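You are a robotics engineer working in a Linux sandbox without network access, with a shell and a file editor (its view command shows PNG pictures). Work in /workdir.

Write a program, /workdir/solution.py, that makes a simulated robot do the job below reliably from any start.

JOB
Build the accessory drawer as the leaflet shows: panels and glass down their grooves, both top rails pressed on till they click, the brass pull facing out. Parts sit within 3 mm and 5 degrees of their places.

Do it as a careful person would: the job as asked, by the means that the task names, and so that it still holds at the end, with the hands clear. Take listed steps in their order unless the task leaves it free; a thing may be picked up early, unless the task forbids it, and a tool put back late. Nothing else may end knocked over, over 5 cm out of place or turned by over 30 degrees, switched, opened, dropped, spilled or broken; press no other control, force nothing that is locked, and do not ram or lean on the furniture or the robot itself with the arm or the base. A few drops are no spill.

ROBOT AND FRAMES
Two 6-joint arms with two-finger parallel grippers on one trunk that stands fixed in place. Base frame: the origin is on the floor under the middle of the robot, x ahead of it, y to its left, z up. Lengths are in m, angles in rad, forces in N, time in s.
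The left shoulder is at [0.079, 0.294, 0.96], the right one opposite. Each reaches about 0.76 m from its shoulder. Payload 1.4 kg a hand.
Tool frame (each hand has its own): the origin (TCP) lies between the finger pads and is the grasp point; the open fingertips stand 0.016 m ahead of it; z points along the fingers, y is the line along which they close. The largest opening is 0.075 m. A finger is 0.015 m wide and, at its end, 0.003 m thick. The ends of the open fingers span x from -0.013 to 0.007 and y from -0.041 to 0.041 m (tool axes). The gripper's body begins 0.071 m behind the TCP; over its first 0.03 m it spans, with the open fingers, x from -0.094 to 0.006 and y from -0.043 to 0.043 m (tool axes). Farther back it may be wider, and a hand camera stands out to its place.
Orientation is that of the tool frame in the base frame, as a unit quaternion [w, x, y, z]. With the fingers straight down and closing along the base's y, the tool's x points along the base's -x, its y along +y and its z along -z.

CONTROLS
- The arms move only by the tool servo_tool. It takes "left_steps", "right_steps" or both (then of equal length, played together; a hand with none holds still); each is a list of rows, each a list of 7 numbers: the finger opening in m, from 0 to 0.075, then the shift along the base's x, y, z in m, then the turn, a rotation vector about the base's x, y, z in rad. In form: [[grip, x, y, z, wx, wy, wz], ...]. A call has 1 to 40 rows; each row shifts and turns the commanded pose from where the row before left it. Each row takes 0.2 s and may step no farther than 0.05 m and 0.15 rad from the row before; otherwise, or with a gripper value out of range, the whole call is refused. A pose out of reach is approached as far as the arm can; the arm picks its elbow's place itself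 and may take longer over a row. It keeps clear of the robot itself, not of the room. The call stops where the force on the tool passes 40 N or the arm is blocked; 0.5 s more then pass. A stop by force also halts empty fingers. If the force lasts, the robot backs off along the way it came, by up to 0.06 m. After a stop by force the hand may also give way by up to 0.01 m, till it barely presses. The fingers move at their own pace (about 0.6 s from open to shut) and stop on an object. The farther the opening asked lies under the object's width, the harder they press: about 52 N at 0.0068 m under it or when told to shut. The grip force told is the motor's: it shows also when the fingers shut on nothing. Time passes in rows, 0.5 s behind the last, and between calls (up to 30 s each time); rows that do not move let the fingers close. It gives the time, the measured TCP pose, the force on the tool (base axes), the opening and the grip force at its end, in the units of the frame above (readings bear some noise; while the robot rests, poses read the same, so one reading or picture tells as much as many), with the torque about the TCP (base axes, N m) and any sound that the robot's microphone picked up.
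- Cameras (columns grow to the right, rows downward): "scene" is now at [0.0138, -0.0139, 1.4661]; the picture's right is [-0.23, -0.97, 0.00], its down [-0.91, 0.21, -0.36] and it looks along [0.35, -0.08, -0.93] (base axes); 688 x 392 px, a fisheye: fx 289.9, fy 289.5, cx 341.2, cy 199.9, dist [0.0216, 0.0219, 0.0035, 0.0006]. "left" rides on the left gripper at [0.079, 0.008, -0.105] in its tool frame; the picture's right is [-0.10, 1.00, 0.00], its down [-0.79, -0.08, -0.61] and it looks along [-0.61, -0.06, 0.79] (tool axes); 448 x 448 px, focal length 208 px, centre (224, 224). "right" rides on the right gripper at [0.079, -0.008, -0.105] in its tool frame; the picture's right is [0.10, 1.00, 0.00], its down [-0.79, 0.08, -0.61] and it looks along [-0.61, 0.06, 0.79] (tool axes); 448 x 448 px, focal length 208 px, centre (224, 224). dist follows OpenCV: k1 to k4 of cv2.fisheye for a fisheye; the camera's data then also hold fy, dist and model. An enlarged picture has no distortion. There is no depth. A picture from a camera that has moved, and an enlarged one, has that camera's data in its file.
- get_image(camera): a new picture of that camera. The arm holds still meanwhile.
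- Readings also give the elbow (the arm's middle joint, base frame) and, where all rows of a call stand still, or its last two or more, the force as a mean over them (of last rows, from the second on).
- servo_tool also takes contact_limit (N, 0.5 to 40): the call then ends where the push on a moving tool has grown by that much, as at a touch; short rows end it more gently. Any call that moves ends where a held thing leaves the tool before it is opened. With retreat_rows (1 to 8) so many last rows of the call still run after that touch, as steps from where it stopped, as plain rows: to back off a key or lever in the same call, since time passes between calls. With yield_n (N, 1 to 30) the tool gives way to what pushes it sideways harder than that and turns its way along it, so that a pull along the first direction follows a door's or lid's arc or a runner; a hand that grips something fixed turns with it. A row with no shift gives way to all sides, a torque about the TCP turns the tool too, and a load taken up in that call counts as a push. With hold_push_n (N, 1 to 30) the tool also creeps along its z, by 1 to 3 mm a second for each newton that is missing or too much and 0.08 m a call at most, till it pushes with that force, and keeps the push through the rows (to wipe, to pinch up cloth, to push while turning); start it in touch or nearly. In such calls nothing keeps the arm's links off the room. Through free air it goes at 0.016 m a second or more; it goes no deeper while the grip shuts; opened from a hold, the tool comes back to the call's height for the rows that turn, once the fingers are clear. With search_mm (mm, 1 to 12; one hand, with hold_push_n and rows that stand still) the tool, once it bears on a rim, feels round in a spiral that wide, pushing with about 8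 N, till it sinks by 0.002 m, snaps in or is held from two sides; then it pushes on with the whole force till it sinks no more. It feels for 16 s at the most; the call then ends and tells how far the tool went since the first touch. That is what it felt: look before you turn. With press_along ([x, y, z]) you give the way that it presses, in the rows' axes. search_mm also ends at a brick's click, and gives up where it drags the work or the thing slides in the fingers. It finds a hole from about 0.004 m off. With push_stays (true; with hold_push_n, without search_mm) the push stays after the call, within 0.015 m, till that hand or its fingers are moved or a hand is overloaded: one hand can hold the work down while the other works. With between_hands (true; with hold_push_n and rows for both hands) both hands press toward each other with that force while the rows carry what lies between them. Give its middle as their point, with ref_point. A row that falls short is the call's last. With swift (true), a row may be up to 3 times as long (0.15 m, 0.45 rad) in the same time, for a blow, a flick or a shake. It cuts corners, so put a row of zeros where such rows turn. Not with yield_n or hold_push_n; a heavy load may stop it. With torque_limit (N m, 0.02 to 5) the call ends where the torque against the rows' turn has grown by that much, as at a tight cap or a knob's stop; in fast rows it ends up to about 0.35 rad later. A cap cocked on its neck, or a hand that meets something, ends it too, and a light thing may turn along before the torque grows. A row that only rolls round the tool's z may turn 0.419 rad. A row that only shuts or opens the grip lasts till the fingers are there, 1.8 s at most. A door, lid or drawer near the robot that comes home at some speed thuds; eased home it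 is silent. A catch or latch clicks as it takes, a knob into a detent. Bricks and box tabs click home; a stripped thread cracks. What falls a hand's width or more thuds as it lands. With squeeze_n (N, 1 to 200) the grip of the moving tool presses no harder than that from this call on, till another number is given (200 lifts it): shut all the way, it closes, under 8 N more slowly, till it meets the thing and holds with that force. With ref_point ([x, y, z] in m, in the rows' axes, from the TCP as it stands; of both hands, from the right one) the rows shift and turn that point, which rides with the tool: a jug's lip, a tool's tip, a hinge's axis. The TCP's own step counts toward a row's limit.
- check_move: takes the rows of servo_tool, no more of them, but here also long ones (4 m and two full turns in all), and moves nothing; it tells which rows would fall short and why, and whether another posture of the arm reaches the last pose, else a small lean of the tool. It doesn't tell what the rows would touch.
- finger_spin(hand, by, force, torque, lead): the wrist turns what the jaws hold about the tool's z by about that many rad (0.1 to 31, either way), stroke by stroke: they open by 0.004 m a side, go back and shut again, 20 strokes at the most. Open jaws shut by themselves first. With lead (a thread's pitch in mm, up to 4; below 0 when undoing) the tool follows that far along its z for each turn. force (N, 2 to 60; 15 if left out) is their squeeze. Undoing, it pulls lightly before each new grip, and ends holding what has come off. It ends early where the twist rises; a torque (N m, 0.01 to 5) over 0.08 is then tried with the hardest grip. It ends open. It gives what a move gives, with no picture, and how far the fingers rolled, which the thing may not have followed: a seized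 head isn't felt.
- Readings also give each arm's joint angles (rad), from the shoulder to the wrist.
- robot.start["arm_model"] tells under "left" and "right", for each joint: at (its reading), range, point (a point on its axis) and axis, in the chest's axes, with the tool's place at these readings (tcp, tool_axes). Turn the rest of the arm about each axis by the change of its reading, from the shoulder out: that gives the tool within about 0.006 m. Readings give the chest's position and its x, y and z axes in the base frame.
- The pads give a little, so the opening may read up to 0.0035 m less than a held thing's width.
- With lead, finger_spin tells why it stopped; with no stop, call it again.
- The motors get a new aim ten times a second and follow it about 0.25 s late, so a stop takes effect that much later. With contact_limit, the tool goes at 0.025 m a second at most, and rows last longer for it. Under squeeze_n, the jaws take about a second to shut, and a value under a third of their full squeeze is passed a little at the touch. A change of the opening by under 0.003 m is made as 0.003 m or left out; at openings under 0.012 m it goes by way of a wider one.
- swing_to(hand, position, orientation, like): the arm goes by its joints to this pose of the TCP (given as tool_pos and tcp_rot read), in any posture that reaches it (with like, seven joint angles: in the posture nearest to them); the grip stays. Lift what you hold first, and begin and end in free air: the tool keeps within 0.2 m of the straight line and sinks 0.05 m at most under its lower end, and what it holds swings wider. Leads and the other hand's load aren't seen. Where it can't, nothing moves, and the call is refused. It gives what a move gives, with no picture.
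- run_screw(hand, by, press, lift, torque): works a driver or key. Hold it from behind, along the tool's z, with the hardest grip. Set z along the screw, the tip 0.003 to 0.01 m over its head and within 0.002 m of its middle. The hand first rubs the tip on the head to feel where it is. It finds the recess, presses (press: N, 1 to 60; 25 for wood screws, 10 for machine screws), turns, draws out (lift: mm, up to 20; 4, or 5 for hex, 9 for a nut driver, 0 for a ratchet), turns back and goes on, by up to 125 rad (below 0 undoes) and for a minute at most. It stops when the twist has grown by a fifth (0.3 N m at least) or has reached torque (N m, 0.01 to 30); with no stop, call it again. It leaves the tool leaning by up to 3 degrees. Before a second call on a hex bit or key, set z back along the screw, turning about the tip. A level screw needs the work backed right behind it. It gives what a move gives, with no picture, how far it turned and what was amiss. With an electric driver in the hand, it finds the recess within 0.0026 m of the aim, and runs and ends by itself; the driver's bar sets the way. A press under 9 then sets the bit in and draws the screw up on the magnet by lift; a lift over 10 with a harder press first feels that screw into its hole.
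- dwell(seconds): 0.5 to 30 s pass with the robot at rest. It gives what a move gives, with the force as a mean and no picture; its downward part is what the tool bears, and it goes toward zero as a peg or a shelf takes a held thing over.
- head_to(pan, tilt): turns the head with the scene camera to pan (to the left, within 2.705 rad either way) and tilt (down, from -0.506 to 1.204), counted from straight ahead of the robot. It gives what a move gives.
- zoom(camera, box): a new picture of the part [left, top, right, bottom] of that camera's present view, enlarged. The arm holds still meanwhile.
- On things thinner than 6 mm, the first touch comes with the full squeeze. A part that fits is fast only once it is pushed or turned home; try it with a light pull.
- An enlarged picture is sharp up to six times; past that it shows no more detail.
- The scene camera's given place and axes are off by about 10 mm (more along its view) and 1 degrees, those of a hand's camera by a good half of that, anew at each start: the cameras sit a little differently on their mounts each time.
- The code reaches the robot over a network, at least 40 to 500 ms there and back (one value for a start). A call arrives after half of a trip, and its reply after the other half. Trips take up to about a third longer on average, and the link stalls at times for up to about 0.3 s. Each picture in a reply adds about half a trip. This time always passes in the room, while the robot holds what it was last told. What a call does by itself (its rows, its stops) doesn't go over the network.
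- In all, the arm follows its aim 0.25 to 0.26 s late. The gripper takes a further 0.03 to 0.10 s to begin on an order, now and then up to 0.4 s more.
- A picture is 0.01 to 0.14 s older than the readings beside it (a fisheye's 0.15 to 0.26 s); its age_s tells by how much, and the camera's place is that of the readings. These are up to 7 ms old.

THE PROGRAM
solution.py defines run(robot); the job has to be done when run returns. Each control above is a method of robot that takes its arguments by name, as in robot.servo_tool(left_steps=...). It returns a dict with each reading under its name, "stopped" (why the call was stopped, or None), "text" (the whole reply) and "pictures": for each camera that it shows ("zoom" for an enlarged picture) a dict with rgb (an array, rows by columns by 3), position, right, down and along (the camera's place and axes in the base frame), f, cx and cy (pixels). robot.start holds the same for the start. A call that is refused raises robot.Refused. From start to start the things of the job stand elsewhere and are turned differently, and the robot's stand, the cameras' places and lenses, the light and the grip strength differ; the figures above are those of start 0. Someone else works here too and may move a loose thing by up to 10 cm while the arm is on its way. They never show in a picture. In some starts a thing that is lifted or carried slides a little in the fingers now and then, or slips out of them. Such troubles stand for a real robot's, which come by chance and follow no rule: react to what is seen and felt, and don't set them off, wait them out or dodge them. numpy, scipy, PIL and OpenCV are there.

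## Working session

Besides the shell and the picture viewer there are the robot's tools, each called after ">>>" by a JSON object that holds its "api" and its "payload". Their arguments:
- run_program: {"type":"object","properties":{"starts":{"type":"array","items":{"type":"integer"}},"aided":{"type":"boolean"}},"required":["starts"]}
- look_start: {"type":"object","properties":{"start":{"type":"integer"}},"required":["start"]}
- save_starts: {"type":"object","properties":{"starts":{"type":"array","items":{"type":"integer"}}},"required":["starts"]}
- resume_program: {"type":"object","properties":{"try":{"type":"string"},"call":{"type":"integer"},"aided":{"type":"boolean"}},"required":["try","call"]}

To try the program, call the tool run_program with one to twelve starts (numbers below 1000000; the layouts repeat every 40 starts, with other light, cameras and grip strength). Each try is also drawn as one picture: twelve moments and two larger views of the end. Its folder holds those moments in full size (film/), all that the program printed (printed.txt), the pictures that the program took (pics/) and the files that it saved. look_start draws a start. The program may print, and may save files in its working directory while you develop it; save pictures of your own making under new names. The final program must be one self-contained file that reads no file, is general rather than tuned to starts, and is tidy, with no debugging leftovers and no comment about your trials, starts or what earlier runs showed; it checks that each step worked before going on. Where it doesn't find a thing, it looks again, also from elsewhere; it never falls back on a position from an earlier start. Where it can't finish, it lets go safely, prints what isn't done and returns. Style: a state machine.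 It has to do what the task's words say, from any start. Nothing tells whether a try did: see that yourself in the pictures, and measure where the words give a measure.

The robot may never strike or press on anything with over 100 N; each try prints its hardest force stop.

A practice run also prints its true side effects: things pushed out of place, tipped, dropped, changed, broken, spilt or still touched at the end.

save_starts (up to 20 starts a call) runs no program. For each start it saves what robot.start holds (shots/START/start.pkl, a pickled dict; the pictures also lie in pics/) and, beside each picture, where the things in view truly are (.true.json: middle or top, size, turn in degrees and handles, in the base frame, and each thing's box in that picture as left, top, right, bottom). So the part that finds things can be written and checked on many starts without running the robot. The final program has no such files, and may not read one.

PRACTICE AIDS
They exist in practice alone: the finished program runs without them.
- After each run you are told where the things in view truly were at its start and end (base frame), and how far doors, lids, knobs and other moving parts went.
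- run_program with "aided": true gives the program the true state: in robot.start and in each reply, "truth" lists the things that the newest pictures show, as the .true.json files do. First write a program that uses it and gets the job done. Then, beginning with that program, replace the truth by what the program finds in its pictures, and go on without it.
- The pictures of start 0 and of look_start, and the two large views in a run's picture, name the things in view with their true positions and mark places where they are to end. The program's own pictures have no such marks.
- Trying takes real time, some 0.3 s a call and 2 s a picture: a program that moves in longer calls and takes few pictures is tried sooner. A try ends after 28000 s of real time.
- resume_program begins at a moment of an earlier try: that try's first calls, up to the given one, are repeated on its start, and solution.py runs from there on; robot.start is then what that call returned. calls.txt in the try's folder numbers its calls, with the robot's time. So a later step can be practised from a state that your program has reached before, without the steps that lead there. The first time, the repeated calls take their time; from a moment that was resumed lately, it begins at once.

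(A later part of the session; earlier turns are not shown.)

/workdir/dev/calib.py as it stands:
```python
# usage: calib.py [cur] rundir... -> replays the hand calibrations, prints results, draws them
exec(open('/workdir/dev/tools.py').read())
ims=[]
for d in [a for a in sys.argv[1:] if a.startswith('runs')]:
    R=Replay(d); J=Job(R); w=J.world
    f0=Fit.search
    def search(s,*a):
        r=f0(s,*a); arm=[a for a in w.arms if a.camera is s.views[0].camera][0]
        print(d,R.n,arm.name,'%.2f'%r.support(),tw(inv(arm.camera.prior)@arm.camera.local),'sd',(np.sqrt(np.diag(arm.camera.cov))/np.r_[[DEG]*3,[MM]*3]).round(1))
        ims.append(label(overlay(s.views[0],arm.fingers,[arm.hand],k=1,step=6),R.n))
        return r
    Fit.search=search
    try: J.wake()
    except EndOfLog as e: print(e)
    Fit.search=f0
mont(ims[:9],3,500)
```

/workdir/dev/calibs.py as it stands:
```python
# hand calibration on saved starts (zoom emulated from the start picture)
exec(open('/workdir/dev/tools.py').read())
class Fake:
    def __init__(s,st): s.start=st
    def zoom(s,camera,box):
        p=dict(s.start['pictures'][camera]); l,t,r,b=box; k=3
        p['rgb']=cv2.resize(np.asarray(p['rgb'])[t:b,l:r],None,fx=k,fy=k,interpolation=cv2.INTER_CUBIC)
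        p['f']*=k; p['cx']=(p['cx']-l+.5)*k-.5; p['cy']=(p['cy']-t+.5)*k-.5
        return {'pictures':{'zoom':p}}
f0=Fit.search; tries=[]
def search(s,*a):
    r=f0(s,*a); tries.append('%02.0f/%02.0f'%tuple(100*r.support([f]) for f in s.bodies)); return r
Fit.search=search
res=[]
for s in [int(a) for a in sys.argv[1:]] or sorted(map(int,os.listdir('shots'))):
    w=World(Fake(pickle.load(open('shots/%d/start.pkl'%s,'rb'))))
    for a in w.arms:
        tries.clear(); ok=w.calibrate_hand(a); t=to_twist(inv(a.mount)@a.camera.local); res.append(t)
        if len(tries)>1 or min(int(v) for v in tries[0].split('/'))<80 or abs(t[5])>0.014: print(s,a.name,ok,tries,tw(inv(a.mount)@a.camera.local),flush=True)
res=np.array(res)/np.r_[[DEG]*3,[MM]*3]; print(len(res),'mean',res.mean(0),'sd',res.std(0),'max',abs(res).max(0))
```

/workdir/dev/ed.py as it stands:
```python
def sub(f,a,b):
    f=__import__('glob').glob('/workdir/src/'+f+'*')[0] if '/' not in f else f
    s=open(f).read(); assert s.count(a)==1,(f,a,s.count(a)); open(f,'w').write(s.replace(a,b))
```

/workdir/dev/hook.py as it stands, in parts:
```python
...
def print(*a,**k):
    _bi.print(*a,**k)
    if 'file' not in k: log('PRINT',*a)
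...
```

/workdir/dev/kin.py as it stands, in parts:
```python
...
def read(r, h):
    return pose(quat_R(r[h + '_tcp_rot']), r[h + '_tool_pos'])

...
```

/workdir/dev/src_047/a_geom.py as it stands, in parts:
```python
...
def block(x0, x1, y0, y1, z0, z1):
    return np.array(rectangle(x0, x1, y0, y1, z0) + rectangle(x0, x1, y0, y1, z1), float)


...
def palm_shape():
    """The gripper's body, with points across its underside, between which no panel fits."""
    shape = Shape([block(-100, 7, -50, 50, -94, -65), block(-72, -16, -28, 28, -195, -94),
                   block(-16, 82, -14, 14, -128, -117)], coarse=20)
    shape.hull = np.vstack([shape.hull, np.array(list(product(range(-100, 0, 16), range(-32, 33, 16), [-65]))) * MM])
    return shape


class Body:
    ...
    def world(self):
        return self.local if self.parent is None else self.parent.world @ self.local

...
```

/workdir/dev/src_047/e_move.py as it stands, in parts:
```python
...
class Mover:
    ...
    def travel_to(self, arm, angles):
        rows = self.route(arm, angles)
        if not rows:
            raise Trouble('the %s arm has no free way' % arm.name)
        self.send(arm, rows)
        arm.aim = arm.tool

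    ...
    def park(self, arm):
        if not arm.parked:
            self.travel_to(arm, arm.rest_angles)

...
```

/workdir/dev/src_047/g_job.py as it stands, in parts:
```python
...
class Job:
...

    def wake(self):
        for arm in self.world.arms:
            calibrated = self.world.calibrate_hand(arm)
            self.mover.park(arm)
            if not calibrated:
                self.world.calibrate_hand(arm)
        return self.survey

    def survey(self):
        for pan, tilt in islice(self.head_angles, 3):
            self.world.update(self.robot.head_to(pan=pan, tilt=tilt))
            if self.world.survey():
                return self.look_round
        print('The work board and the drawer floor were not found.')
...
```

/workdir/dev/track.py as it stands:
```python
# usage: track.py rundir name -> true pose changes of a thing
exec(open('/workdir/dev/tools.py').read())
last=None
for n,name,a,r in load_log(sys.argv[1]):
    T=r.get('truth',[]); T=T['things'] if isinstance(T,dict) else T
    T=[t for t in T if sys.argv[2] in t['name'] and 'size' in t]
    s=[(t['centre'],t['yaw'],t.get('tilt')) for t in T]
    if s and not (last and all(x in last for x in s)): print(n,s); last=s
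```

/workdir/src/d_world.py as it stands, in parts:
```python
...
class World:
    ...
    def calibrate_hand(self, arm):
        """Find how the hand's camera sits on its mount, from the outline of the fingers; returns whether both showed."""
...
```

View /tmp/a.png

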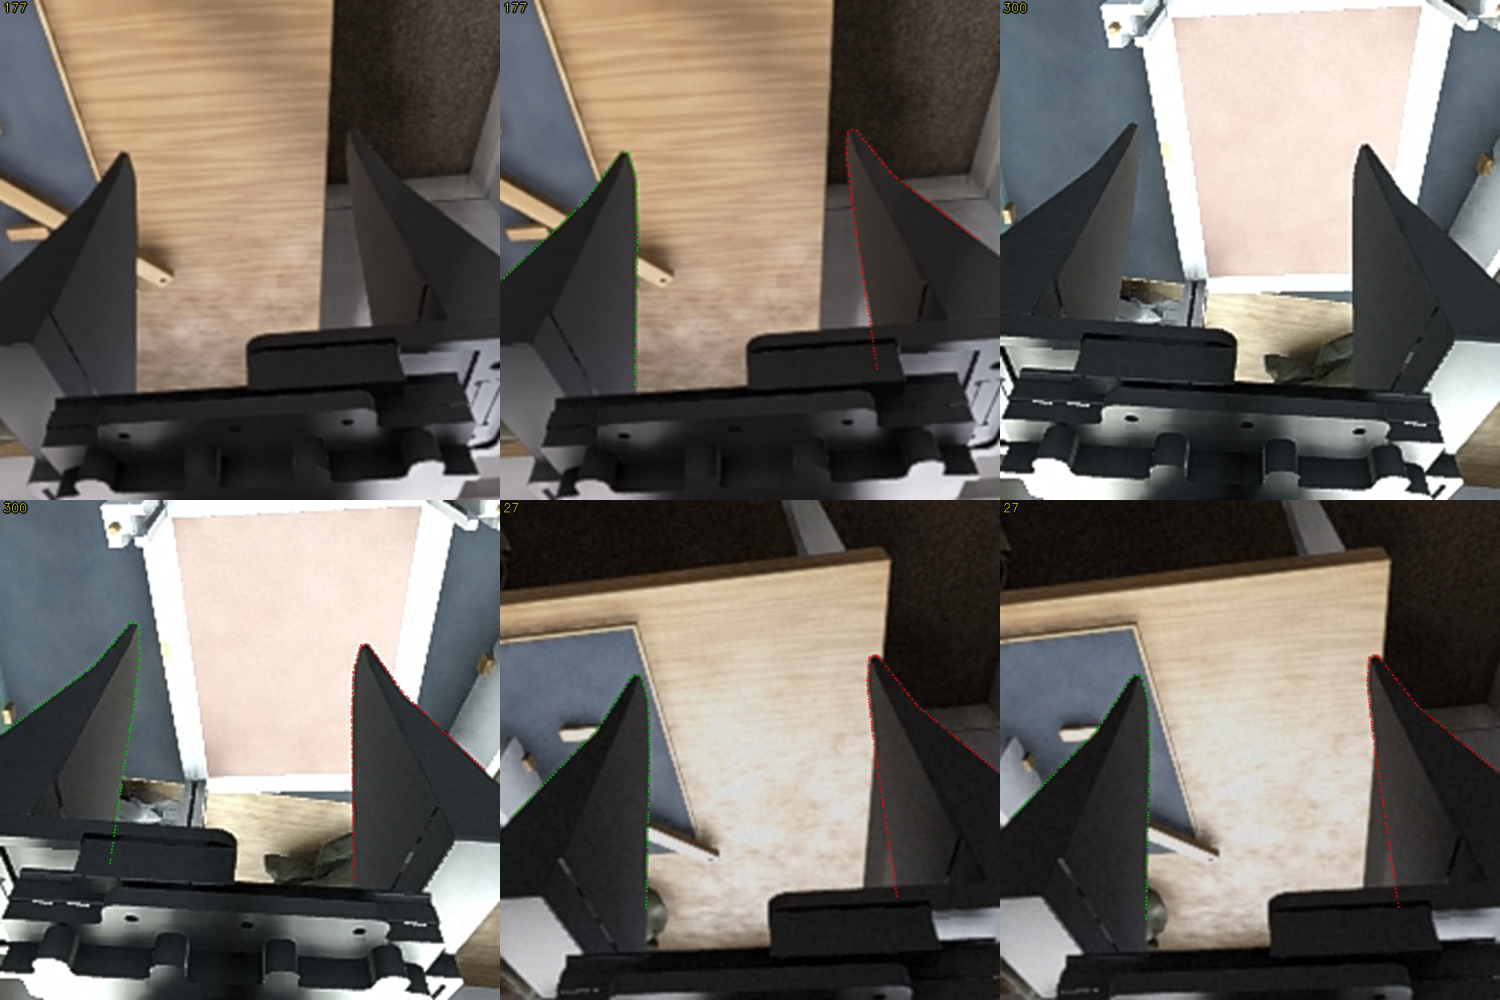

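```bash
cd /workdir && export OMP_NUM_THREADS=1 && cp dev/src_047/c_arm.py dev/src_047/d_world.py src/ && grep -n "rest_angles\|def parked" -A3 src/c_arm.py | head -30; cat > /tmp/e.py <<'EOF'
exec(open('dev/ed.py').read())
sub('a_', "block(-16, 82, -14, 14, -128, -117)]", "block(-16, 55, -14, 14, -128, -117)]")
sub('g_', '''    def wake(self):
        for arm in self.world.arms:
            calibrated = self.world.calibrate_hand(arm)
            self.mover.park(arm)
            if not calibrated:
                self.world.calibrate_hand(arm)
        return self.survey
''', '''    def wake(self):
        """Calibrate the hands' cameras, if need be against other backgrounds."""
        for arm in self.world.arms:
            for roll in (0, 0.8, -0.8, 1.4, 0):
                calibrated = self.world.calibrate_hand(arm)
                if calibrated:
                    break
                self.mover.travel_to(arm, arm.rest_angles + [0, 0, 0, 0, 0, roll])
            if not calibrated:
                print('The fingers of the %s hand do not show clearly to its camera.' % arm.name)
            self.mover.park(arm)
        return self.survey
''')
EOF
python3 /tmp/e.py; sed -i 's/t=to_twist(inv(a.mount)@a.camera.local)/t=to_twist(inv(a.mount)@a.camera.local)/; s/tries.clear(); ok=/tries.clear(); a.mount=a.camera.local; ok=/; s/<80 or abs(t\[5\])>0.014/<66 or not ok or abs(t[5])>0.012/' dev/calibs.py; python3 dev/calibs.py; python3 dev/calib.py runs/047_start177; sed -n '/^def ray_hits/,/^$/p' src/*.py; grep -n "LIMITS\|limits" src/c_arm.py
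```

```text
97:        x, y, _ = np.array([self.joint_frames(angles)[2, :3, 3] for angles in np.linspace(self.solve(tool), self.rest_angles, 5)]).T
98-        return (x[0] > 0.08 or abs(y[0]) > 0.22) and (abs(y) > 0.16 - 0.9 * x).all()
99-
100-    def within_reach(self, tool):
--
102:        return self.nearest_angles(self.reading_for(tool))
103-
104:    def nearest_angles(self, tool):
105-        """Joint angles for this reading, or for the nearest that the joints allow."""
106-        angles, bounds = self.solve(tool), (self.limits + [0.02, -0.02]).T
107-        if self.room(angles) > 0.02:
--
177:    def rest_angles(self):
178-        return np.array([1.25 * self.side, -0.35, 1.85, 1.2, 0.0, 0.0])
179-
180-    @property
181:    def parked(self):
182:        return norm(self.angles - self.rest_angles) < 0.2
183-
184-
185-def rows_through(frames, grip, speed):
15 left True ['92/98'] [0.09 -0.05 0.23 deg -3.3 -3.0 -13.0 mm]
16 right True ['84/94'] [-0.04 0.03 -0.26 deg 0.4 1.3 14.0 mm]
27 left True ['65/94'] [-0.24 -0.27 -0.10 deg -1.2 -2.9 -6.1 mm]
31 left True ['79/60'] [0.12 0.07 -0.01 deg 3.7 -6.0 10.0 mm]
177 left True ['69/91'] [-0.16 0.24 0.37 deg 3.0 4.8 -13.5 mm]
300 left True ['93/90'] [-0.10 -0.15 0.18 deg -2.1 -1.7 18.7 mm]
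300 right True ['93/83'] [-0.47 -0.15 -0.35 deg -0.1 9.3 -12.6 mm]
305 left True ['89/87'] [0.01 0.02 0.11 deg -0.5 1.2 15.1 mm]
305 right True ['96/94'] [0.30 0.24 -0.20 deg 4.8 7.0 -15.6 mm]
306 left True ['76/90'] [-0.42 0.14 0.16 deg 2.7 7.9 14.2 mm]
307 right True ['87/97'] [0.01 0.00 -0.37 deg 1.3 0.3 23.0 mm]
315 right True ['70/89'] [-0.19 -0.12 0.18 deg -3.1 7.1 21.1 mm]
120 mean [ 0.055  0.036  0.046  0.387 -0.444  0.547] sd [0.232 0.156 0.285 2.88  3.6   7.15 ] max [ 0.665  0.421  0.728  8.239  9.343 23.014]
runs/047_start177 1 left 0.89 [-0.19 0.19 0.36 deg 3.0 4.8 -13.8 mm] sd [0.3 0.4 0.2 1.2 0.7 0.6]
runs/047_start177 3 right 0.26 [0.09 0.09 0.05 deg 1.4 -4.5 -2.9 mm] sd [0.5 0.5 0.4 1.2 1.1 1.6]
(4, 'servo_tool')
def ray_hits(eye, points, planes, reach=1.0, shrink=0.3 * MM):
    """Whether the rays from the eye through the points enter a block before `reach`."""
    hit = np.zeros(len(points), bool)
    rays = (points - eye).T.astype(np.float32)
    for faces in planes:
        rate = faces[:, :3].astype(np.float32) @ rays + np.float32(1e-12)
        at = -(faces[:, :3] @ eye + faces[:, 3] + shrink).astype(np.float32)[:, None] / rate
        enter = np.where(rate < 0, at, 0).max(0)
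        hit |= enter < np.minimum(np.where(rate > 0, at, reach).min(0), reach)
    return hit

42:        self.limits = np.sort(angles[:, None] + signs[:, None] * room, 1)
43:        self.limits[2, 0] = 0.3
84:        return self.tool_at(angles.clip(*(self.limits + [0.02, -0.02]).T))
88:        return np.minimum(angles - self.limits[:, 0], self.limits[:, 1] - angles).min(-1)
106:        angles, bounds = self.solve(tool), (self.limits + [0.02, -0.02]).T
```

```bash
cd /workdir; grep -n "" runs/047_start174/dbg.txt | grep -B32 -A6 "does not follow" | cut -c1-150; echo ------; grep -n "TASK\|PRINT\|   grip" runs/047_start201/dbg.txt | cut -c1-170 | tail -42; python3 dev/track.py runs/047_start201 pull | cut -c1-80 | head -30
```

```text
2:4 7s SURVEY
3:   8 best drawer floor 0.93 (471.8 -215.9 748.0 | y-77.5 p-0.0 r0.0)
4:   9 best back panel 0.99 (434.7 -474.5 783.6 | y0.7 p-0.1 r-0.1)
5:   10 best first side panel 0.95 (457.2 21.8 783.6 | y0.8 p-0.0 r0.0)
6:   11 best second side panel 0.97 (457.5 87.1 783.6 | y0.8 p-0.0 r0.0)
7:   12 best glass pane 0.84 (433.8 -409.3 783.6 | y0.6 p0.0 r-0.3)
8:   16 best drawer floor 0.91 (472.1 -216.2 748.0 | y-77.5 p-0.0 r0.0)
9:   16 best drawer floor 0.87 (472.1 -216.2 748.0 | y102.5 p0.0 r-0.0)
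10:16 9s LOOK_ROUND
11:   19 best drawer floor 0.94 (471.9 -216.3 748.0 | y-77.5 p-0.0 r0.0)
12:   20 best back panel 0.99 (434.4 -474.5 783.5 | y0.7 p0.0 r-0.1)
13:   21 best first side panel 0.94 (457.3 21.6 783.6 | y0.7 p0.0 r0.0)
14:   22 best second side panel 0.96 (457.6 86.9 783.5 | y0.7 p0.0 r0.0)
15:   23 best glass pane 0.84 (433.4 -409.4 783.5 | y0.6 p0.1 r-0.3)
16:   24 best first top rail 0.98 (510.4 210.8 753.5 | y12.9 p-0.1 r0.2)
17:   25 best second top rail 0.95 (355.9 -578.3 758.7 | y4.3 p-0.2 r35.9)
18:   26 best brass pull 0.73 (306.1 98.9 756.8 | y-175.6 p-1.3 r11.1)
19:   26 best brass pull 0.72 (306.1 98.9 756.8 | y-175.6 p-1.4 r11.0)
20:26 9s PLAN
21:TASK drawer floor right to board take (-139.0 -99.0 76.0 | y-0.0 p0.0 r180.0) goal (0.0 -50.0 0.0 | y-6.3 p0.0 r0.0) (11,)
22:26 9s APPROACH
23:   28 obs r[-0.4 -1.9 1.7|-0.6 -3.7 3.0] M 76 T 93 d[0.0 0.0 0.0|-0.9 0.9 0.0]
24:29 39s DESCEND
25:   31 obs r[-0.3 -1.9 1.7|-1.3 -3.2 3.3] M 75 T 93 d[0.0 0.0 0.0|0.2 -0.1 0.0]
26:   33 obs r[-0.5 -1.7 1.5|-1.0 -3.4 3.1] M 79 T 93 d[0.0 0.0 -0.0|-0.1 -0.3 0.0]
27:33 43s GRASP
28:   grip 0.0218
29:34 45s DRAG
30:   37 best drawer floor 0.64 (453.5 -208.8 748.0 | y-74.5 p-0.0 r0.0)
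31:   40 best drawer floor 0.57 (422.1 -204.2 748.0 | y-77.3 p-0.0 r0.0)
32:   43 best drawer floor 0.72 (392.2 -196.7 748.0 | y-77.6 p-0.0 r0.0)
33:   46 best drawer floor 0.31 (373.1 -197.6 748.0 | y-82.9 p-0.0 r0.0)
34:PRINT drag: the drawer does not follow the hand
35:46 60s RECOVER
36:   grip 0.0418
37:49 65s LOOK_ROUND
38:   53 best drawer floor 0.90 (373.1 -193.9 748.0 | y-82.8 p-0.0 r0.0)
39:   54 best back panel 0.99 (434.3 -474.5 783.5 | y0.7 p0.0 r-0.1)
40:   55 best first side panel 0.94 (457.6 21.6 783.5 | y0.7 p0.0 r0.0)
------
79:TASK brass pull left to board take (-22.5 1.5 15.9 | y2.7 p-27.9 r174.3) goal (-290.0 -105.0 8.3 | y0.0 p0.0 r16.0) ()
88:   grip 0.0173
89:PRINT grasp: the fingers did not shut squarely on the brass pull
91:   grip 0.0403
111:TASK brass pull left to board take (-0.0 11.9 -1.3 | y90.0 p-84.0 r-0.0) goal (-320.0 -135.0 14.4 | y90.0 p0.0 r105.0) ()
117:TASK brass pull right to board take (-5.7 1.5 16.0 | y1.9 p-20.9 r174.6) goal (320.0 -135.0 8.3 | y180.0 p0.0 r16.0) ()
123:TASK brass pull left to board take (-0.0 11.9 -1.3 | y90.0 p-84.0 r-0.0) goal (-320.0 -135.0 14.4 | y90.0 p0.0 r105.0) ()
129:TASK brass pull right to board take (-5.7 1.5 16.0 | y1.9 p-20.9 r174.6) goal (320.0 -135.0 8.3 | y180.0 p0.0 r16.0) ()
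135:TASK brass pull right to board take (-0.0 11.0 4.9 | y90.0 p66.0 r-180.0) goal (410.0 -75.0 8.3 | y180.0 p0.0 r16.0) ()
145:   grip 0.0477
152:   grip 0.0627
164:TASK drawer floor left to board take (-139.0 -99.0 76.0 | y180.0 p0.0 r180.0) goal (0.0 -50.0 0.0 | y-33.9 p0.0 r0.0) (14,)
171:   grip 0.0218
181:   grip 0.0419
193:TASK back panel right to drawer floor take (-3.9 0.0 23.0 | y180.0 p14.0 r180.0) goal (0.0 99.0 51.6 | y180.0 p0.0 r0.0) ()
200:   grip 0.0074
220:   grip 0.0323
234:TASK first side panel left to drawer floor take (-5.7 0.0 23.1 | y180.0 p21.0 r180.0) goal (139.0 0.0 51.6 | y90.0 p0.0 r0.0) ()
241:   grip 0.0074
265:   grip 0.0323
278:TASK second side panel left to drawer floor take (-3.9 0.0 23.0 | y180.0 p14.0 r180.0) goal (-139.0 0.0 51.6 | y90.0 p0.0 r0.0) ()
285:   grip 0.0074
311:   grip 0.0323
323:TASK glass pane right to drawer floor take (-1.9 0.0 22.6 | y180.0 p7.0 r180.0) goal (0.0 -99.0 51.6 | y180.0 p0.0 r0.0) ()
330:   grip 0.0035
364:   grip 0.0275
375:TASK first top rail right to drawer floor take (0.0 -0.0 11.8 | y-0.0 p0.0 r180.0) goal (139.0 0.0 94.0 | y-90.0 p0.0 r0.0) ()
382:   grip 0.0208
410:   grip 0.0368
420:TASK second top rail left to drawer floor take (-1.9 0.0 12.4 | y180.0 p7.0 r180.0) goal (-139.0 0.0 94.0 | y90.0 p0.0 r0.0) ()
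427:   grip 0.0211
463:   grip 0.0371
472:TASK brass pull right to board take (-0.0 8.9 -8.0 | y90.0 p-48.0 r-0.0) goal (380.0 -15.0 14.4 | y-120.0 p0.0 r105.0) ()
483:   grip 0.0474
490:   grip 0.0634
496:TASK brass pull right to board take (-0.0 11.9 1.3 | y90.0 p84.0 r-180.0) goal (380.0 -15.0 11.4 | y-120.0 p0.0 r38.0) ()
506:   grip 0.0477
513:   grip 0.0627
527:TASK brass pull right to drawer floor take (1.9 -0.0 14.1 | y-0.0 p7.0 r180.0) goal (0.0 -105.9 75.8 | y0.0 p0.0 r0.0) ()
537:   grip 0.024
569:   grip 0.04
593:PRINT The drawer is built.
0 [([0.256, -0.067, 0.755], -118.0, 34)]
38 [([0.245, -0.065, 0.752], -122.0, 90)]
44 [([0.243, -0.079, 0.752], -133.0, 90)]
47 [([0.242, -0.079, 0.752], -133.0, 90)]
85 [([0.24, -0.082, 0.755], -133.0, 108)]
87 [([0.243, -0.085, 0.752], -132.0, 90)]
132 [([0.243, -0.082, 0.752], -131.0, 89)]
133 [([0.24, -0.086, 0.777], -131.0, 89)]
137 [([0.322, -0.008, 0.779], -131.0, 90)]
138 [([0.359, -0.439, 0.787], -89.0, 166)]
142 [([0.365, -0.444, 0.763], -89.0, 166)]
143 [([0.37, -0.445, 0.76], -89.0, 168)]
144 [([0.371, -0.445, 0.76], -89.0, 168)]
145 [([0.37, -0.445, 0.757], -90.0, 180)]
581 [([0.371, -0.444, 0.757], -90.0, 180)]
582 [([0.367, -0.441, 0.786], -90.0, 179)]
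583 [([0.367, -0.442, 0.786], -90.0, 179)]
586 [([0.427, -0.416, 0.797], 153.0, 105)]
590 [([0.424, -0.414, 0.767], 151.0, 104)]
591 [([0.425, -0.414, 0.762], 151.0, 104)]
592 [([0.423, -0.417, 0.76], 151.0, 90)]
613 [([0.42, -0.416, 0.789], 151.0, 90)]
617 [([0.426, -0.416, 0.795], 150.0, 40)]
619 [([0.426, -0.416, 0.794], 150.0, 40)]
621 [([0.424, -0.415, 0.769], 151.0, 40)]
622 [([0.423, -0.413, 0.76], 151.0, 40)]
624 [([0.421, -0.417, 0.756], 150.0, 16)]
649 [([0.417, -0.417, 0.781], 150.0, 17)]
653 [([0.301, 0.021, 0.876], -124.0, 1)]
658 [([0.3, 0.02, 0.876], -124.0, 1)]
```

```bash
cd /workdir && sh dev/mk && cp -r src dev/src_048 && df -h /workdir | tail -1 && du -sh runs
```

```text
/dev/vda        252G  5.1G   77G   7% /
3.4G	runs
```

>>> {"api": "run_program", "payload": {"starts": [177,300,305,306,307,315,178,179,180,181,182,183], "aided": true}}

```text
start 177: the program ran to its end; ended at 563 s after 445 calls; force stops 0; side effects: none; picture: runs/049_start177/film.png
truly, at the start (base frame, m): drawer floor middle [0.416, -0.13, 0.796], turned -90.0 degrees; side panel middle [0.448, 0.085, 0.784], turned -90.0 degrees; side panel middle [0.448, 0.15, 0.784], turned -90.0 degrees; back panel middle [0.414, -0.41, 0.784], turned 0.0 degrees; glass pane middle [0.414, -0.345, 0.784], turned 0.0 degrees; brass pull middle [0.267, 0.056, 0.756], turned -103.0 degrees; top rail middle [0.478, 0.276, 0.754], turned -48.0 degrees; top rail middle [0.437, -0.552, 0.756], turned -130.0 degrees; grey work board middle [0.416, -0.13, 0.752], turned -90.0 degrees
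truly, at the end (base frame, m): drawer floor middle [0.416, -0.13, 0.796], turned -90.0 degrees; side panel middle [0.416, -0.268, 0.8], turned -90.0 degrees; side panel middle [0.418, 0.009, 0.8], turned -90.0 degrees; back panel middle [0.515, -0.129, 0.8], turned 90.0 degrees; glass pane middle [0.317, -0.128, 0.8], turned 90.0 degrees; brass pull middle [0.31, -0.129, 0.824], turned -90.0 degrees; top rail middle [0.417, 0.009, 0.842], turned -91.0 degrees; top rail middle [0.415, -0.269, 0.842], turned -90.0 degrees
lift: the left arm was stopped: stopped in row 6 (left hand): the held thing left the tool; the commanded pose is now the measured one
descend: the brass pull has moved
The drawer is built.

start 300: the program ran to its end; ended at 763 s after 525 calls; force stops 0; side effects: none; picture: runs/049_start300/film.png
truly, at the start (base frame, m): drawer floor middle [0.432, -0.065, 0.796], turned 12.0 degrees; side panel middle [0.466, 0.107, 0.784], turned -90.0 degrees; side panel middle [0.466, 0.172, 0.784], turned -90.0 degrees; back panel middle [0.439, -0.388, 0.784], turned 0.0 degrees; glass pane middle [0.439, -0.323, 0.784], turned 0.0 degrees; brass pull middle [0.357, 0.296, 0.756], turned 14.0 degrees; top rail middle [0.435, 0.247, 0.762], turned -90.0 degrees; top rail middle [0.437, -0.533, 0.754], turned -25.0 degrees; grey work board middle [0.437, -0.108, 0.752], turned -90.0 degrees
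truly, at the end (base frame, m): drawer floor middle [0.39, -0.107, 0.796], turned -96.0 degrees; side panel middle [0.376, -0.245, 0.8], turned -96.0 degrees; side panel middle [0.406, 0.031, 0.8], turned -96.0 degrees; back panel middle [0.489, -0.116, 0.8], turned 84.0 degrees; glass pane middle [0.292, -0.096, 0.8], turned 84.0 degrees; brass pull middle [0.285, -0.095, 0.824], turned -96.0 degrees; top rail middle [0.405, 0.031, 0.842], turned -96.0 degrees; top rail middle [0.375, -0.245, 0.842], turned -96.0 degrees
The drawer is built.

start 305: the program ran to its end; ended at 731 s after 619 calls; force stops 0; side effects: none; picture: runs/049_start305/film.png
truly, at the start (base frame, m): drawer floor middle [0.565, 0.006, 0.796], turned -82.0 degrees; side panel middle [0.555, 0.226, 0.784], turned -90.0 degrees; side panel middle [0.556, 0.291, 0.784], turned -90.0 degrees; back panel middle [0.521, -0.269, 0.784], turned 0.0 degrees; glass pane middle [0.521, -0.204, 0.784], turned 0.0 degrees; brass pull middle [0.498, 0.428, 0.756], turned 4.0 degrees; top rail middle [0.526, 0.366, 0.762], turned -90.0 degrees; top rail middle [0.468, -0.366, 0.762], turned 55.0 degrees; grey work board middle [0.523, 0.011, 0.752], turned -90.0 degrees
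truly, at the end (base frame, m): drawer floor middle [0.472, 0.011, 0.796], turned -124.0 degrees; side panel middle [0.394, -0.104, 0.8], turned -124.0 degrees; side panel middle [0.551, 0.125, 0.8], turned -124.0 degrees; back panel middle [0.553, -0.045, 0.8], turned 56.0 degrees; glass pane middle [0.39, 0.066, 0.8], turned 56.0 degrees; brass pull middle [0.384, 0.07, 0.824], turned -124.0 degrees; top rail middle [0.55, 0.126, 0.842], turned -124.0 degrees; top rail middle [0.394, -0.104, 0.842], turned 56.0 degrees
approach: the brass pull is not where it was seen
check: the brass pull does not sit in its place
The drawer is built.

start 306: the program ran to its end; ended at 710 s after 473 calls; force stops 0; side effects: none; picture: runs/049_start306/film.png
truly, at the start (base frame, m): drawer floor middle [0.38, -0.172, 0.796], turned 160.0 degrees; side panel middle [0.408, 0.076, 0.784], turned -91.0 degrees; side panel middle [0.409, 0.141, 0.784], turned -91.0 degrees; back panel middle [0.366, -0.419, 0.784], turned -1.0 degrees; glass pane middle [0.367, -0.354, 0.784], turned -1.0 degrees; brass pull middle [0.238, 0.204, 0.756], turned -174.0 degrees; top rail middle [0.459, 0.275, 0.754], turned 89.0 degrees; top rail middle [0.315, -0.569, 0.754], turned -11.0 degrees; grey work board middle [0.372, -0.139, 0.752], turned -91.0 degrees; white lounge t-shirt middle [0.688, -0.233, 0.784], its own corners (two of the hem, then the upper outer ends) [[0.782, -0.225, 0.743], [0.678, -0.251, 0.742], [0.769, -0.104, 0.752], [0.757, -0.292, 0.741]], the middle of its top edge [0.578, -0.201, 0.745], 12% lying open
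truly, at the end (base frame, m): drawer floor middle [0.379, -0.172, 0.796], turned 160.0 degrees; side panel middle [0.51, -0.22, 0.8], turned -20.0 degrees; side panel middle [0.249, -0.124, 0.8], turned 160.0 degrees; back panel middle [0.344, -0.264, 0.8], turned -20.0 degrees; glass pane middle [0.414, -0.079, 0.8], turned -20.0 degrees; brass pull middle [0.417, -0.073, 0.824], turned 160.0 degrees; top rail middle [0.249, -0.124, 0.842], turned -21.0 degrees; top rail middle [0.51, -0.22, 0.842], turned 160.0 degrees
The drawer is built.

start 307: the program ran to its end; ended at 594 s after 489 calls; force stops 0; side effects: none; picture: runs/049_start307/film.png
truly, at the start (base frame, m): drawer floor middle [0.518, -0.14, 0.796], turned -166.0 degrees; side panel middle [0.555, 0.125, 0.784], turned -90.0 degrees; side panel middle [0.555, 0.19, 0.784], turned -90.0 degrees; back panel middle [0.525, -0.37, 0.784], turned 0.0 degrees; glass pane middle [0.525, -0.305, 0.784], turned 0.0 degrees; brass pull middle [0.411, 0.125, 0.756], turned -118.0 degrees; top rail middle [0.617, 0.293, 0.76], turned 130.0 degrees; top rail middle [0.479, -0.475, 0.759], turned -88.0 degrees
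truly, at the end (base frame, m): drawer floor middle [0.471, -0.092, 0.796], turned -142.0 degrees; side panel middle [0.362, -0.178, 0.8], turned -142.0 degrees; side panel middle [0.581, -0.008, 0.8], turned -142.0 degrees; back panel middle [0.531, -0.171, 0.8], turned 38.0 degrees; glass pane middle [0.409, -0.015, 0.8], turned 38.0 degrees; brass pull middle [0.406, -0.009, 0.824], turned -142.0 degrees; top rail middle [0.581, -0.007, 0.842], turned 38.0 degrees; top rail middle [0.361, -0.178, 0.842], turned -142.0 degrees
The drawer is built.

start 315: the program ran to its end; ended at 861 s after 457 calls; force stops 0; side effects: none; picture: runs/049_start315/film.png
truly, at the start (base frame, m): drawer floor middle [0.519, 0.052, 0.796], turned -86.0 degrees; side panel middle [0.55, 0.24, 0.784], turned -90.0 degrees; side panel middle [0.55, 0.305, 0.784], turned -90.0 degrees; back panel middle [0.516, -0.255, 0.784], turned 0.0 degrees; glass pane middle [0.517, -0.19, 0.784], turned 0.0 degrees; brass pull middle [0.352, 0.088, 0.756], turned 162.0 degrees; top rail middle [0.609, 0.417, 0.754], turned -116.0 degrees; top rail middle [0.473, -0.418, 0.754], turned 114.0 degrees; grey work board middle [0.518, 0.025, 0.752], turned -90.0 degrees
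truly, at the end (base frame, m): drawer floor middle [0.519, 0.023, 0.796], turned -128.0 degrees; side panel middle [0.433, -0.087, 0.8], turned -128.0 degrees; side panel middle [0.605, 0.132, 0.8], turned -128.0 degrees; back panel middle [0.597, -0.038, 0.8], turned 52.0 degrees; glass pane middle [0.461, 0.037, 0.807], turned 36.0 degrees; brass pull middle [0.352, 0.088, 0.756], turned 162.0 degrees; top rail middle [0.609, 0.417, 0.754], turned -116.0 degrees; top rail middle [0.473, -0.418, 0.754], turned 113.0 degrees
carry: the right arm was stopped: stopped in row 15 (right hand): the held thing left the tool; the commanded pose is now the measured one
search: the glass pane is not to be seen
search: the glass pane is not to be seen
plan: no hand can bring the glass pane to its place
approach: the glass pane is not where it was seen
plan: no hand can bring the glass pane to its place
plan: no hand can bring the glass pane to its place
Not done: glass pane, first top rail, second top rail, brass pull.

start 178: the program ran to its end; ended at 461 s after 268 calls; force stops 0; side effects: none; picture: runs/049_start178/film.png
truly, at the start (base frame, m): drawer floor middle [0.46, -0.16, 0.796], turned -1.0 degrees; side panel middle [0.464, 0.108, 0.784], turned -91.0 degrees; side panel middle [0.465, 0.173, 0.784], turned -91.0 degrees; back panel middle [0.426, -0.387, 0.784], turned -1.0 degrees; glass pane middle [0.427, -0.322, 0.784], turned -1.0 degrees; brass pull middle [0.25, 0.186, 0.75], turned -109.0 degrees; top rail middle [0.462, 0.308, 0.757], turned 33.0 degrees; top rail middle [0.384, -0.535, 0.754], turned 149.0 degrees; grey work board middle [0.431, -0.107, 0.752], turned -91.0 degrees
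truly, at the end (base frame, m): drawer floor middle [0.434, -0.483, 0.804], turned -3.0 degrees; side panel middle [0.455, -0.173, 0.784], turned -91.0 degrees; side panel middle [0.456, -0.108, 0.784], turned -91.0 degrees; back panel middle [0.439, -0.384, 0.8], turned -3.0 degrees; glass pane middle [0.42, -0.606, 0.784], turned -1.0 degrees; brass pull middle [0.283, -0.728, 0.756], turned -1.0 degrees; top rail middle [0.455, 0.032, 0.757], turned 29.0 degrees; top rail middle [0.378, -0.816, 0.754], turned 150.0 degrees; grey work board middle [0.422, -0.388, 0.752], turned -91.0 degrees
check: the back panel does not sit in its place
align: the back panel or its place is not where it should be
align: the back panel or its place is not where it should be
align: the back panel or its place is not where it should be
carry: the drawer is not where it was seen
regain: the drawer is not where it was seen
The work board and the drawer floor were not found.
Not done: back panel, first side panel, second side panel, glass pane, first top rail, second top rail, brass pull.

start 179: the program ran to its end; ended at 895 s after 1142 calls; force stops 0; side effects: none; picture: runs/049_start179/film.png
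truly, at the start (base frame, m): drawer floor middle [0.497, -0.111, 0.796], turned 106.0 degrees; side panel middle [0.504, 0.095, 0.784], turned -91.0 degrees; side panel middle [0.505, 0.16, 0.784], turned -91.0 degrees; back panel middle [0.467, -0.4, 0.784], turned -1.0 degrees; glass pane middle [0.468, -0.335, 0.784], turned -1.0 degrees; brass pull middle [0.368, 0.12, 0.756], turned 58.0 degrees; top rail middle [0.543, 0.3, 0.754], turned 123.0 degrees; top rail middle [0.416, -0.476, 0.762], turned -113.0 degrees; grey work board middle [0.471, -0.12, 0.752], turned -91.0 degrees
truly, at the end (base frame, m): drawer floor middle [0.419, -0.123, 0.796], turned 45.0 degrees; side panel middle [0.504, 0.095, 0.784], turned -91.0 degrees; side panel middle [0.505, 0.16, 0.784], turned -91.0 degrees; back panel middle [0.468, -0.4, 0.784], turned -1.0 degrees; glass pane middle [0.468, -0.335, 0.784], turned -1.0 degrees; brass pull middle [0.368, 0.12, 0.756], turned 58.0 degrees; top rail middle [0.543, 0.3, 0.754], turned 123.0 degrees; top rail middle [0.416, -0.476, 0.762], turned -113.0 degrees
enter: the back panel does not go in
enter: the back panel does not go in
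enter: the back panel does not go in
enter: the back panel does not go in
enter: the back panel does not go in
enter: the back panel does not go in
enter: the back panel does not go in
enter: the back panel does not go in
enter: the back panel does not go in
Not done: back panel, first side panel, second side panel, glass pane, first top rail, second top rail, brass pull.

start 180: the program ran to its end; ended at 794 s after 615 calls; force stops 0; side effects: none; picture: runs/049_start180/film.png
truly, at the start (base frame, m): drawer floor middle [0.432, -0.065, 0.796], turned 12.0 degrees; side panel middle [0.466, 0.107, 0.784], turned -90.0 degrees; side panel middle [0.466, 0.172, 0.784], turned -90.0 degrees; back panel middle [0.439, -0.388, 0.784], turned 0.0 degrees; glass pane middle [0.439, -0.323, 0.784], turned 0.0 degrees; brass pull middle [0.357, 0.296, 0.756], turned 14.0 degrees; top rail middle [0.435, 0.247, 0.762], turned -90.0 degrees; top rail middle [0.437, -0.533, 0.754], turned -25.0 degrees; grey work board middle [0.437, -0.108, 0.752], turned -90.0 degrees
truly, at the end (base frame, m): drawer floor middle [0.389, -0.108, 0.796], turned -90.0 degrees; side panel middle [0.389, -0.247, 0.8], turned -90.0 degrees; side panel middle [0.39, 0.031, 0.8], turned -90.0 degrees; back panel middle [0.488, -0.107, 0.8], turned 90.0 degrees; glass pane middle [0.289, -0.109, 0.8], turned 90.0 degrees; brass pull middle [0.283, -0.109, 0.824], turned -90.0 degrees; top rail middle [0.389, 0.031, 0.842], turned -90.0 degrees; top rail middle [0.389, -0.247, 0.842], turned -90.0 degrees
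carry: the right arm was stopped: stopped in row 5 (right hand): the held thing left the tool; the commanded pose is now the measured one
approach: the left arm has no free way
solution.py:2484: UserWarning: Gimbal lock detected. Setting third angle to zero since it is not possible to uniquely determine all angles.
  _wrap(Job,'approach',None,lambda j: (log(j.robot.n,'%.0fs'%j.robot.t,'APPROACH'), j.task.giver and (_task(0,j.task),log('   meeting',show(j.task.thing.world)))))
The drawer is built.

start 181: the program ran to its end; ended at 902 s after 709 calls; force stops 0; side effects: none; picture: runs/049_start181/film.png
truly, at the start (base frame, m): drawer floor middle [0.496, -0.225, 0.796], turned 3.0 degrees; side panel middle [0.503, 0.036, 0.784], turned -89.0 degrees; side panel middle [0.503, 0.101, 0.784], turned -89.0 degrees; back panel middle [0.478, -0.46, 0.784], turned 1.0 degrees; glass pane middle [0.477, -0.395, 0.784], turned 1.0 degrees; brass pull middle [0.354, 0.122, 0.756], turned 135.0 degrees; top rail middle [0.487, 0.238, 0.754], turned -111.0 degrees; top rail middle [0.488, -0.604, 0.754], turned 88.0 degrees; grey work board middle [0.475, -0.18, 0.752], turned -89.0 degrees
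truly, at the end (base frame, m): drawer floor middle [0.425, -0.18, 0.796], turned 152.0 degrees; side panel middle [0.549, -0.244, 0.8], turned -28.0 degrees; side panel middle [0.302, -0.116, 0.8], turned 152.0 degrees; back panel middle [0.38, -0.268, 0.8], turned 152.0 degrees; glass pane middle [0.471, -0.092, 0.8], turned -28.0 degrees; brass pull middle [0.475, -0.086, 0.824], turned 152.0 degrees; top rail middle [0.302, -0.116, 0.842], turned 152.0 degrees; top rail middle [0.548, -0.244, 0.842], turned 152.0 degrees
carry: the right arm was stopped: stopped in row 7 (right hand): the held thing left the tool; the commanded pose is now the measured one
solution.py:2484: UserWarning: Gimbal lock detected. Setting third angle to zero since it is not possible to uniquely determine all angles.
  _wrap(Job,'approach',None,lambda j: (log(j.robot.n,'%.0fs'%j.robot.t,'APPROACH'), j.task.giver and (_task(0,j.task),log('   meeting',show(j.task.thing.world)))))
check: the second side panel does not sit in its place
descend: the fingers do not get round the first top rail
The drawer is built.

start 182: the program ran to its end; ended at 810 s after 626 calls; force stops 0; side effects: none; picture: runs/049_start182/film.png
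truly, at the start (base frame, m): drawer floor middle [0.434, -0.01, 0.796], turned -90.0 degrees; side panel middle [0.462, 0.205, 0.784], turned -90.0 degrees; side panel middle [0.462, 0.27, 0.784], turned -90.0 degrees; back panel middle [0.436, -0.29, 0.784], turned 0.0 degrees; glass pane middle [0.436, -0.225, 0.784], turned 0.0 degrees; brass pull middle [0.278, 0.302, 0.756], turned 168.0 degrees; top rail middle [0.451, 0.427, 0.754], turned 3.0 degrees; top rail middle [0.412, -0.4, 0.758], turned -94.0 degrees; grey work board middle [0.434, -0.01, 0.752], turned -90.0 degrees
truly, at the end (base frame, m): drawer floor middle [0.384, -0.011, 0.796], turned -126.0 degrees; side panel middle [0.304, -0.125, 0.8], turned -126.0 degrees; side panel middle [0.466, 0.1, 0.8], turned -126.0 degrees; back panel middle [0.465, -0.068, 0.8], turned 54.0 degrees; glass pane middle [0.304, 0.047, 0.8], turned 54.0 degrees; brass pull middle [0.298, 0.05, 0.824], turned -126.0 degrees; top rail middle [0.465, 0.101, 0.842], turned -126.0 degrees; top rail middle [0.303, -0.124, 0.842], turned -126.0 degrees
carry: the right arm was stopped: stopped in row 4 (right hand): the held thing left the tool; the commanded pose is now the measured one
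lift: the left arm was stopped: stopped in row 6 (left hand): the held thing left the tool; the commanded pose is now the measured one
The drawer is built.

start 183: the program ran to its end; ended at 620 s after 549 calls; force stops 0; side effects: none; picture: runs/049_start183/film.png
truly, at the start (base frame, m): drawer floor middle [0.495, -0.009, 0.796], turned 175.0 degrees; side panel middle [0.518, 0.247, 0.784], turned -90.0 degrees; side panel middle [0.518, 0.312, 0.784], turned -90.0 degrees; back panel middle [0.485, -0.248, 0.784], turned 0.0 degrees; glass pane middle [0.485, -0.183, 0.784], turned 0.0 degrees; brass pull middle [0.369, 0.343, 0.756], turned -179.0 degrees; top rail middle [0.494, 0.456, 0.756], turned -124.0 degrees; top rail middle [0.5, -0.384, 0.754], turned 89.0 degrees; grey work board middle [0.486, 0.032, 0.752], turned -90.0 degrees
truly, at the end (base frame, m): drawer floor middle [0.435, 0.037, 0.796], turned -130.0 degrees; side panel middle [0.347, -0.071, 0.8], turned -129.0 degrees; side panel middle [0.525, 0.143, 0.8], turned -130.0 degrees; back panel middle [0.511, -0.027, 0.8], turned 50.0 degrees; glass pane middle [0.358, 0.099, 0.8], turned 51.0 degrees; brass pull middle [0.353, 0.103, 0.824], turned -129.0 degrees; top rail middle [0.524, 0.144, 0.842], turned -130.0 degrees; top rail middle [0.347, -0.07, 0.842], turned -129.0 degrees
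The drawer is built.
```

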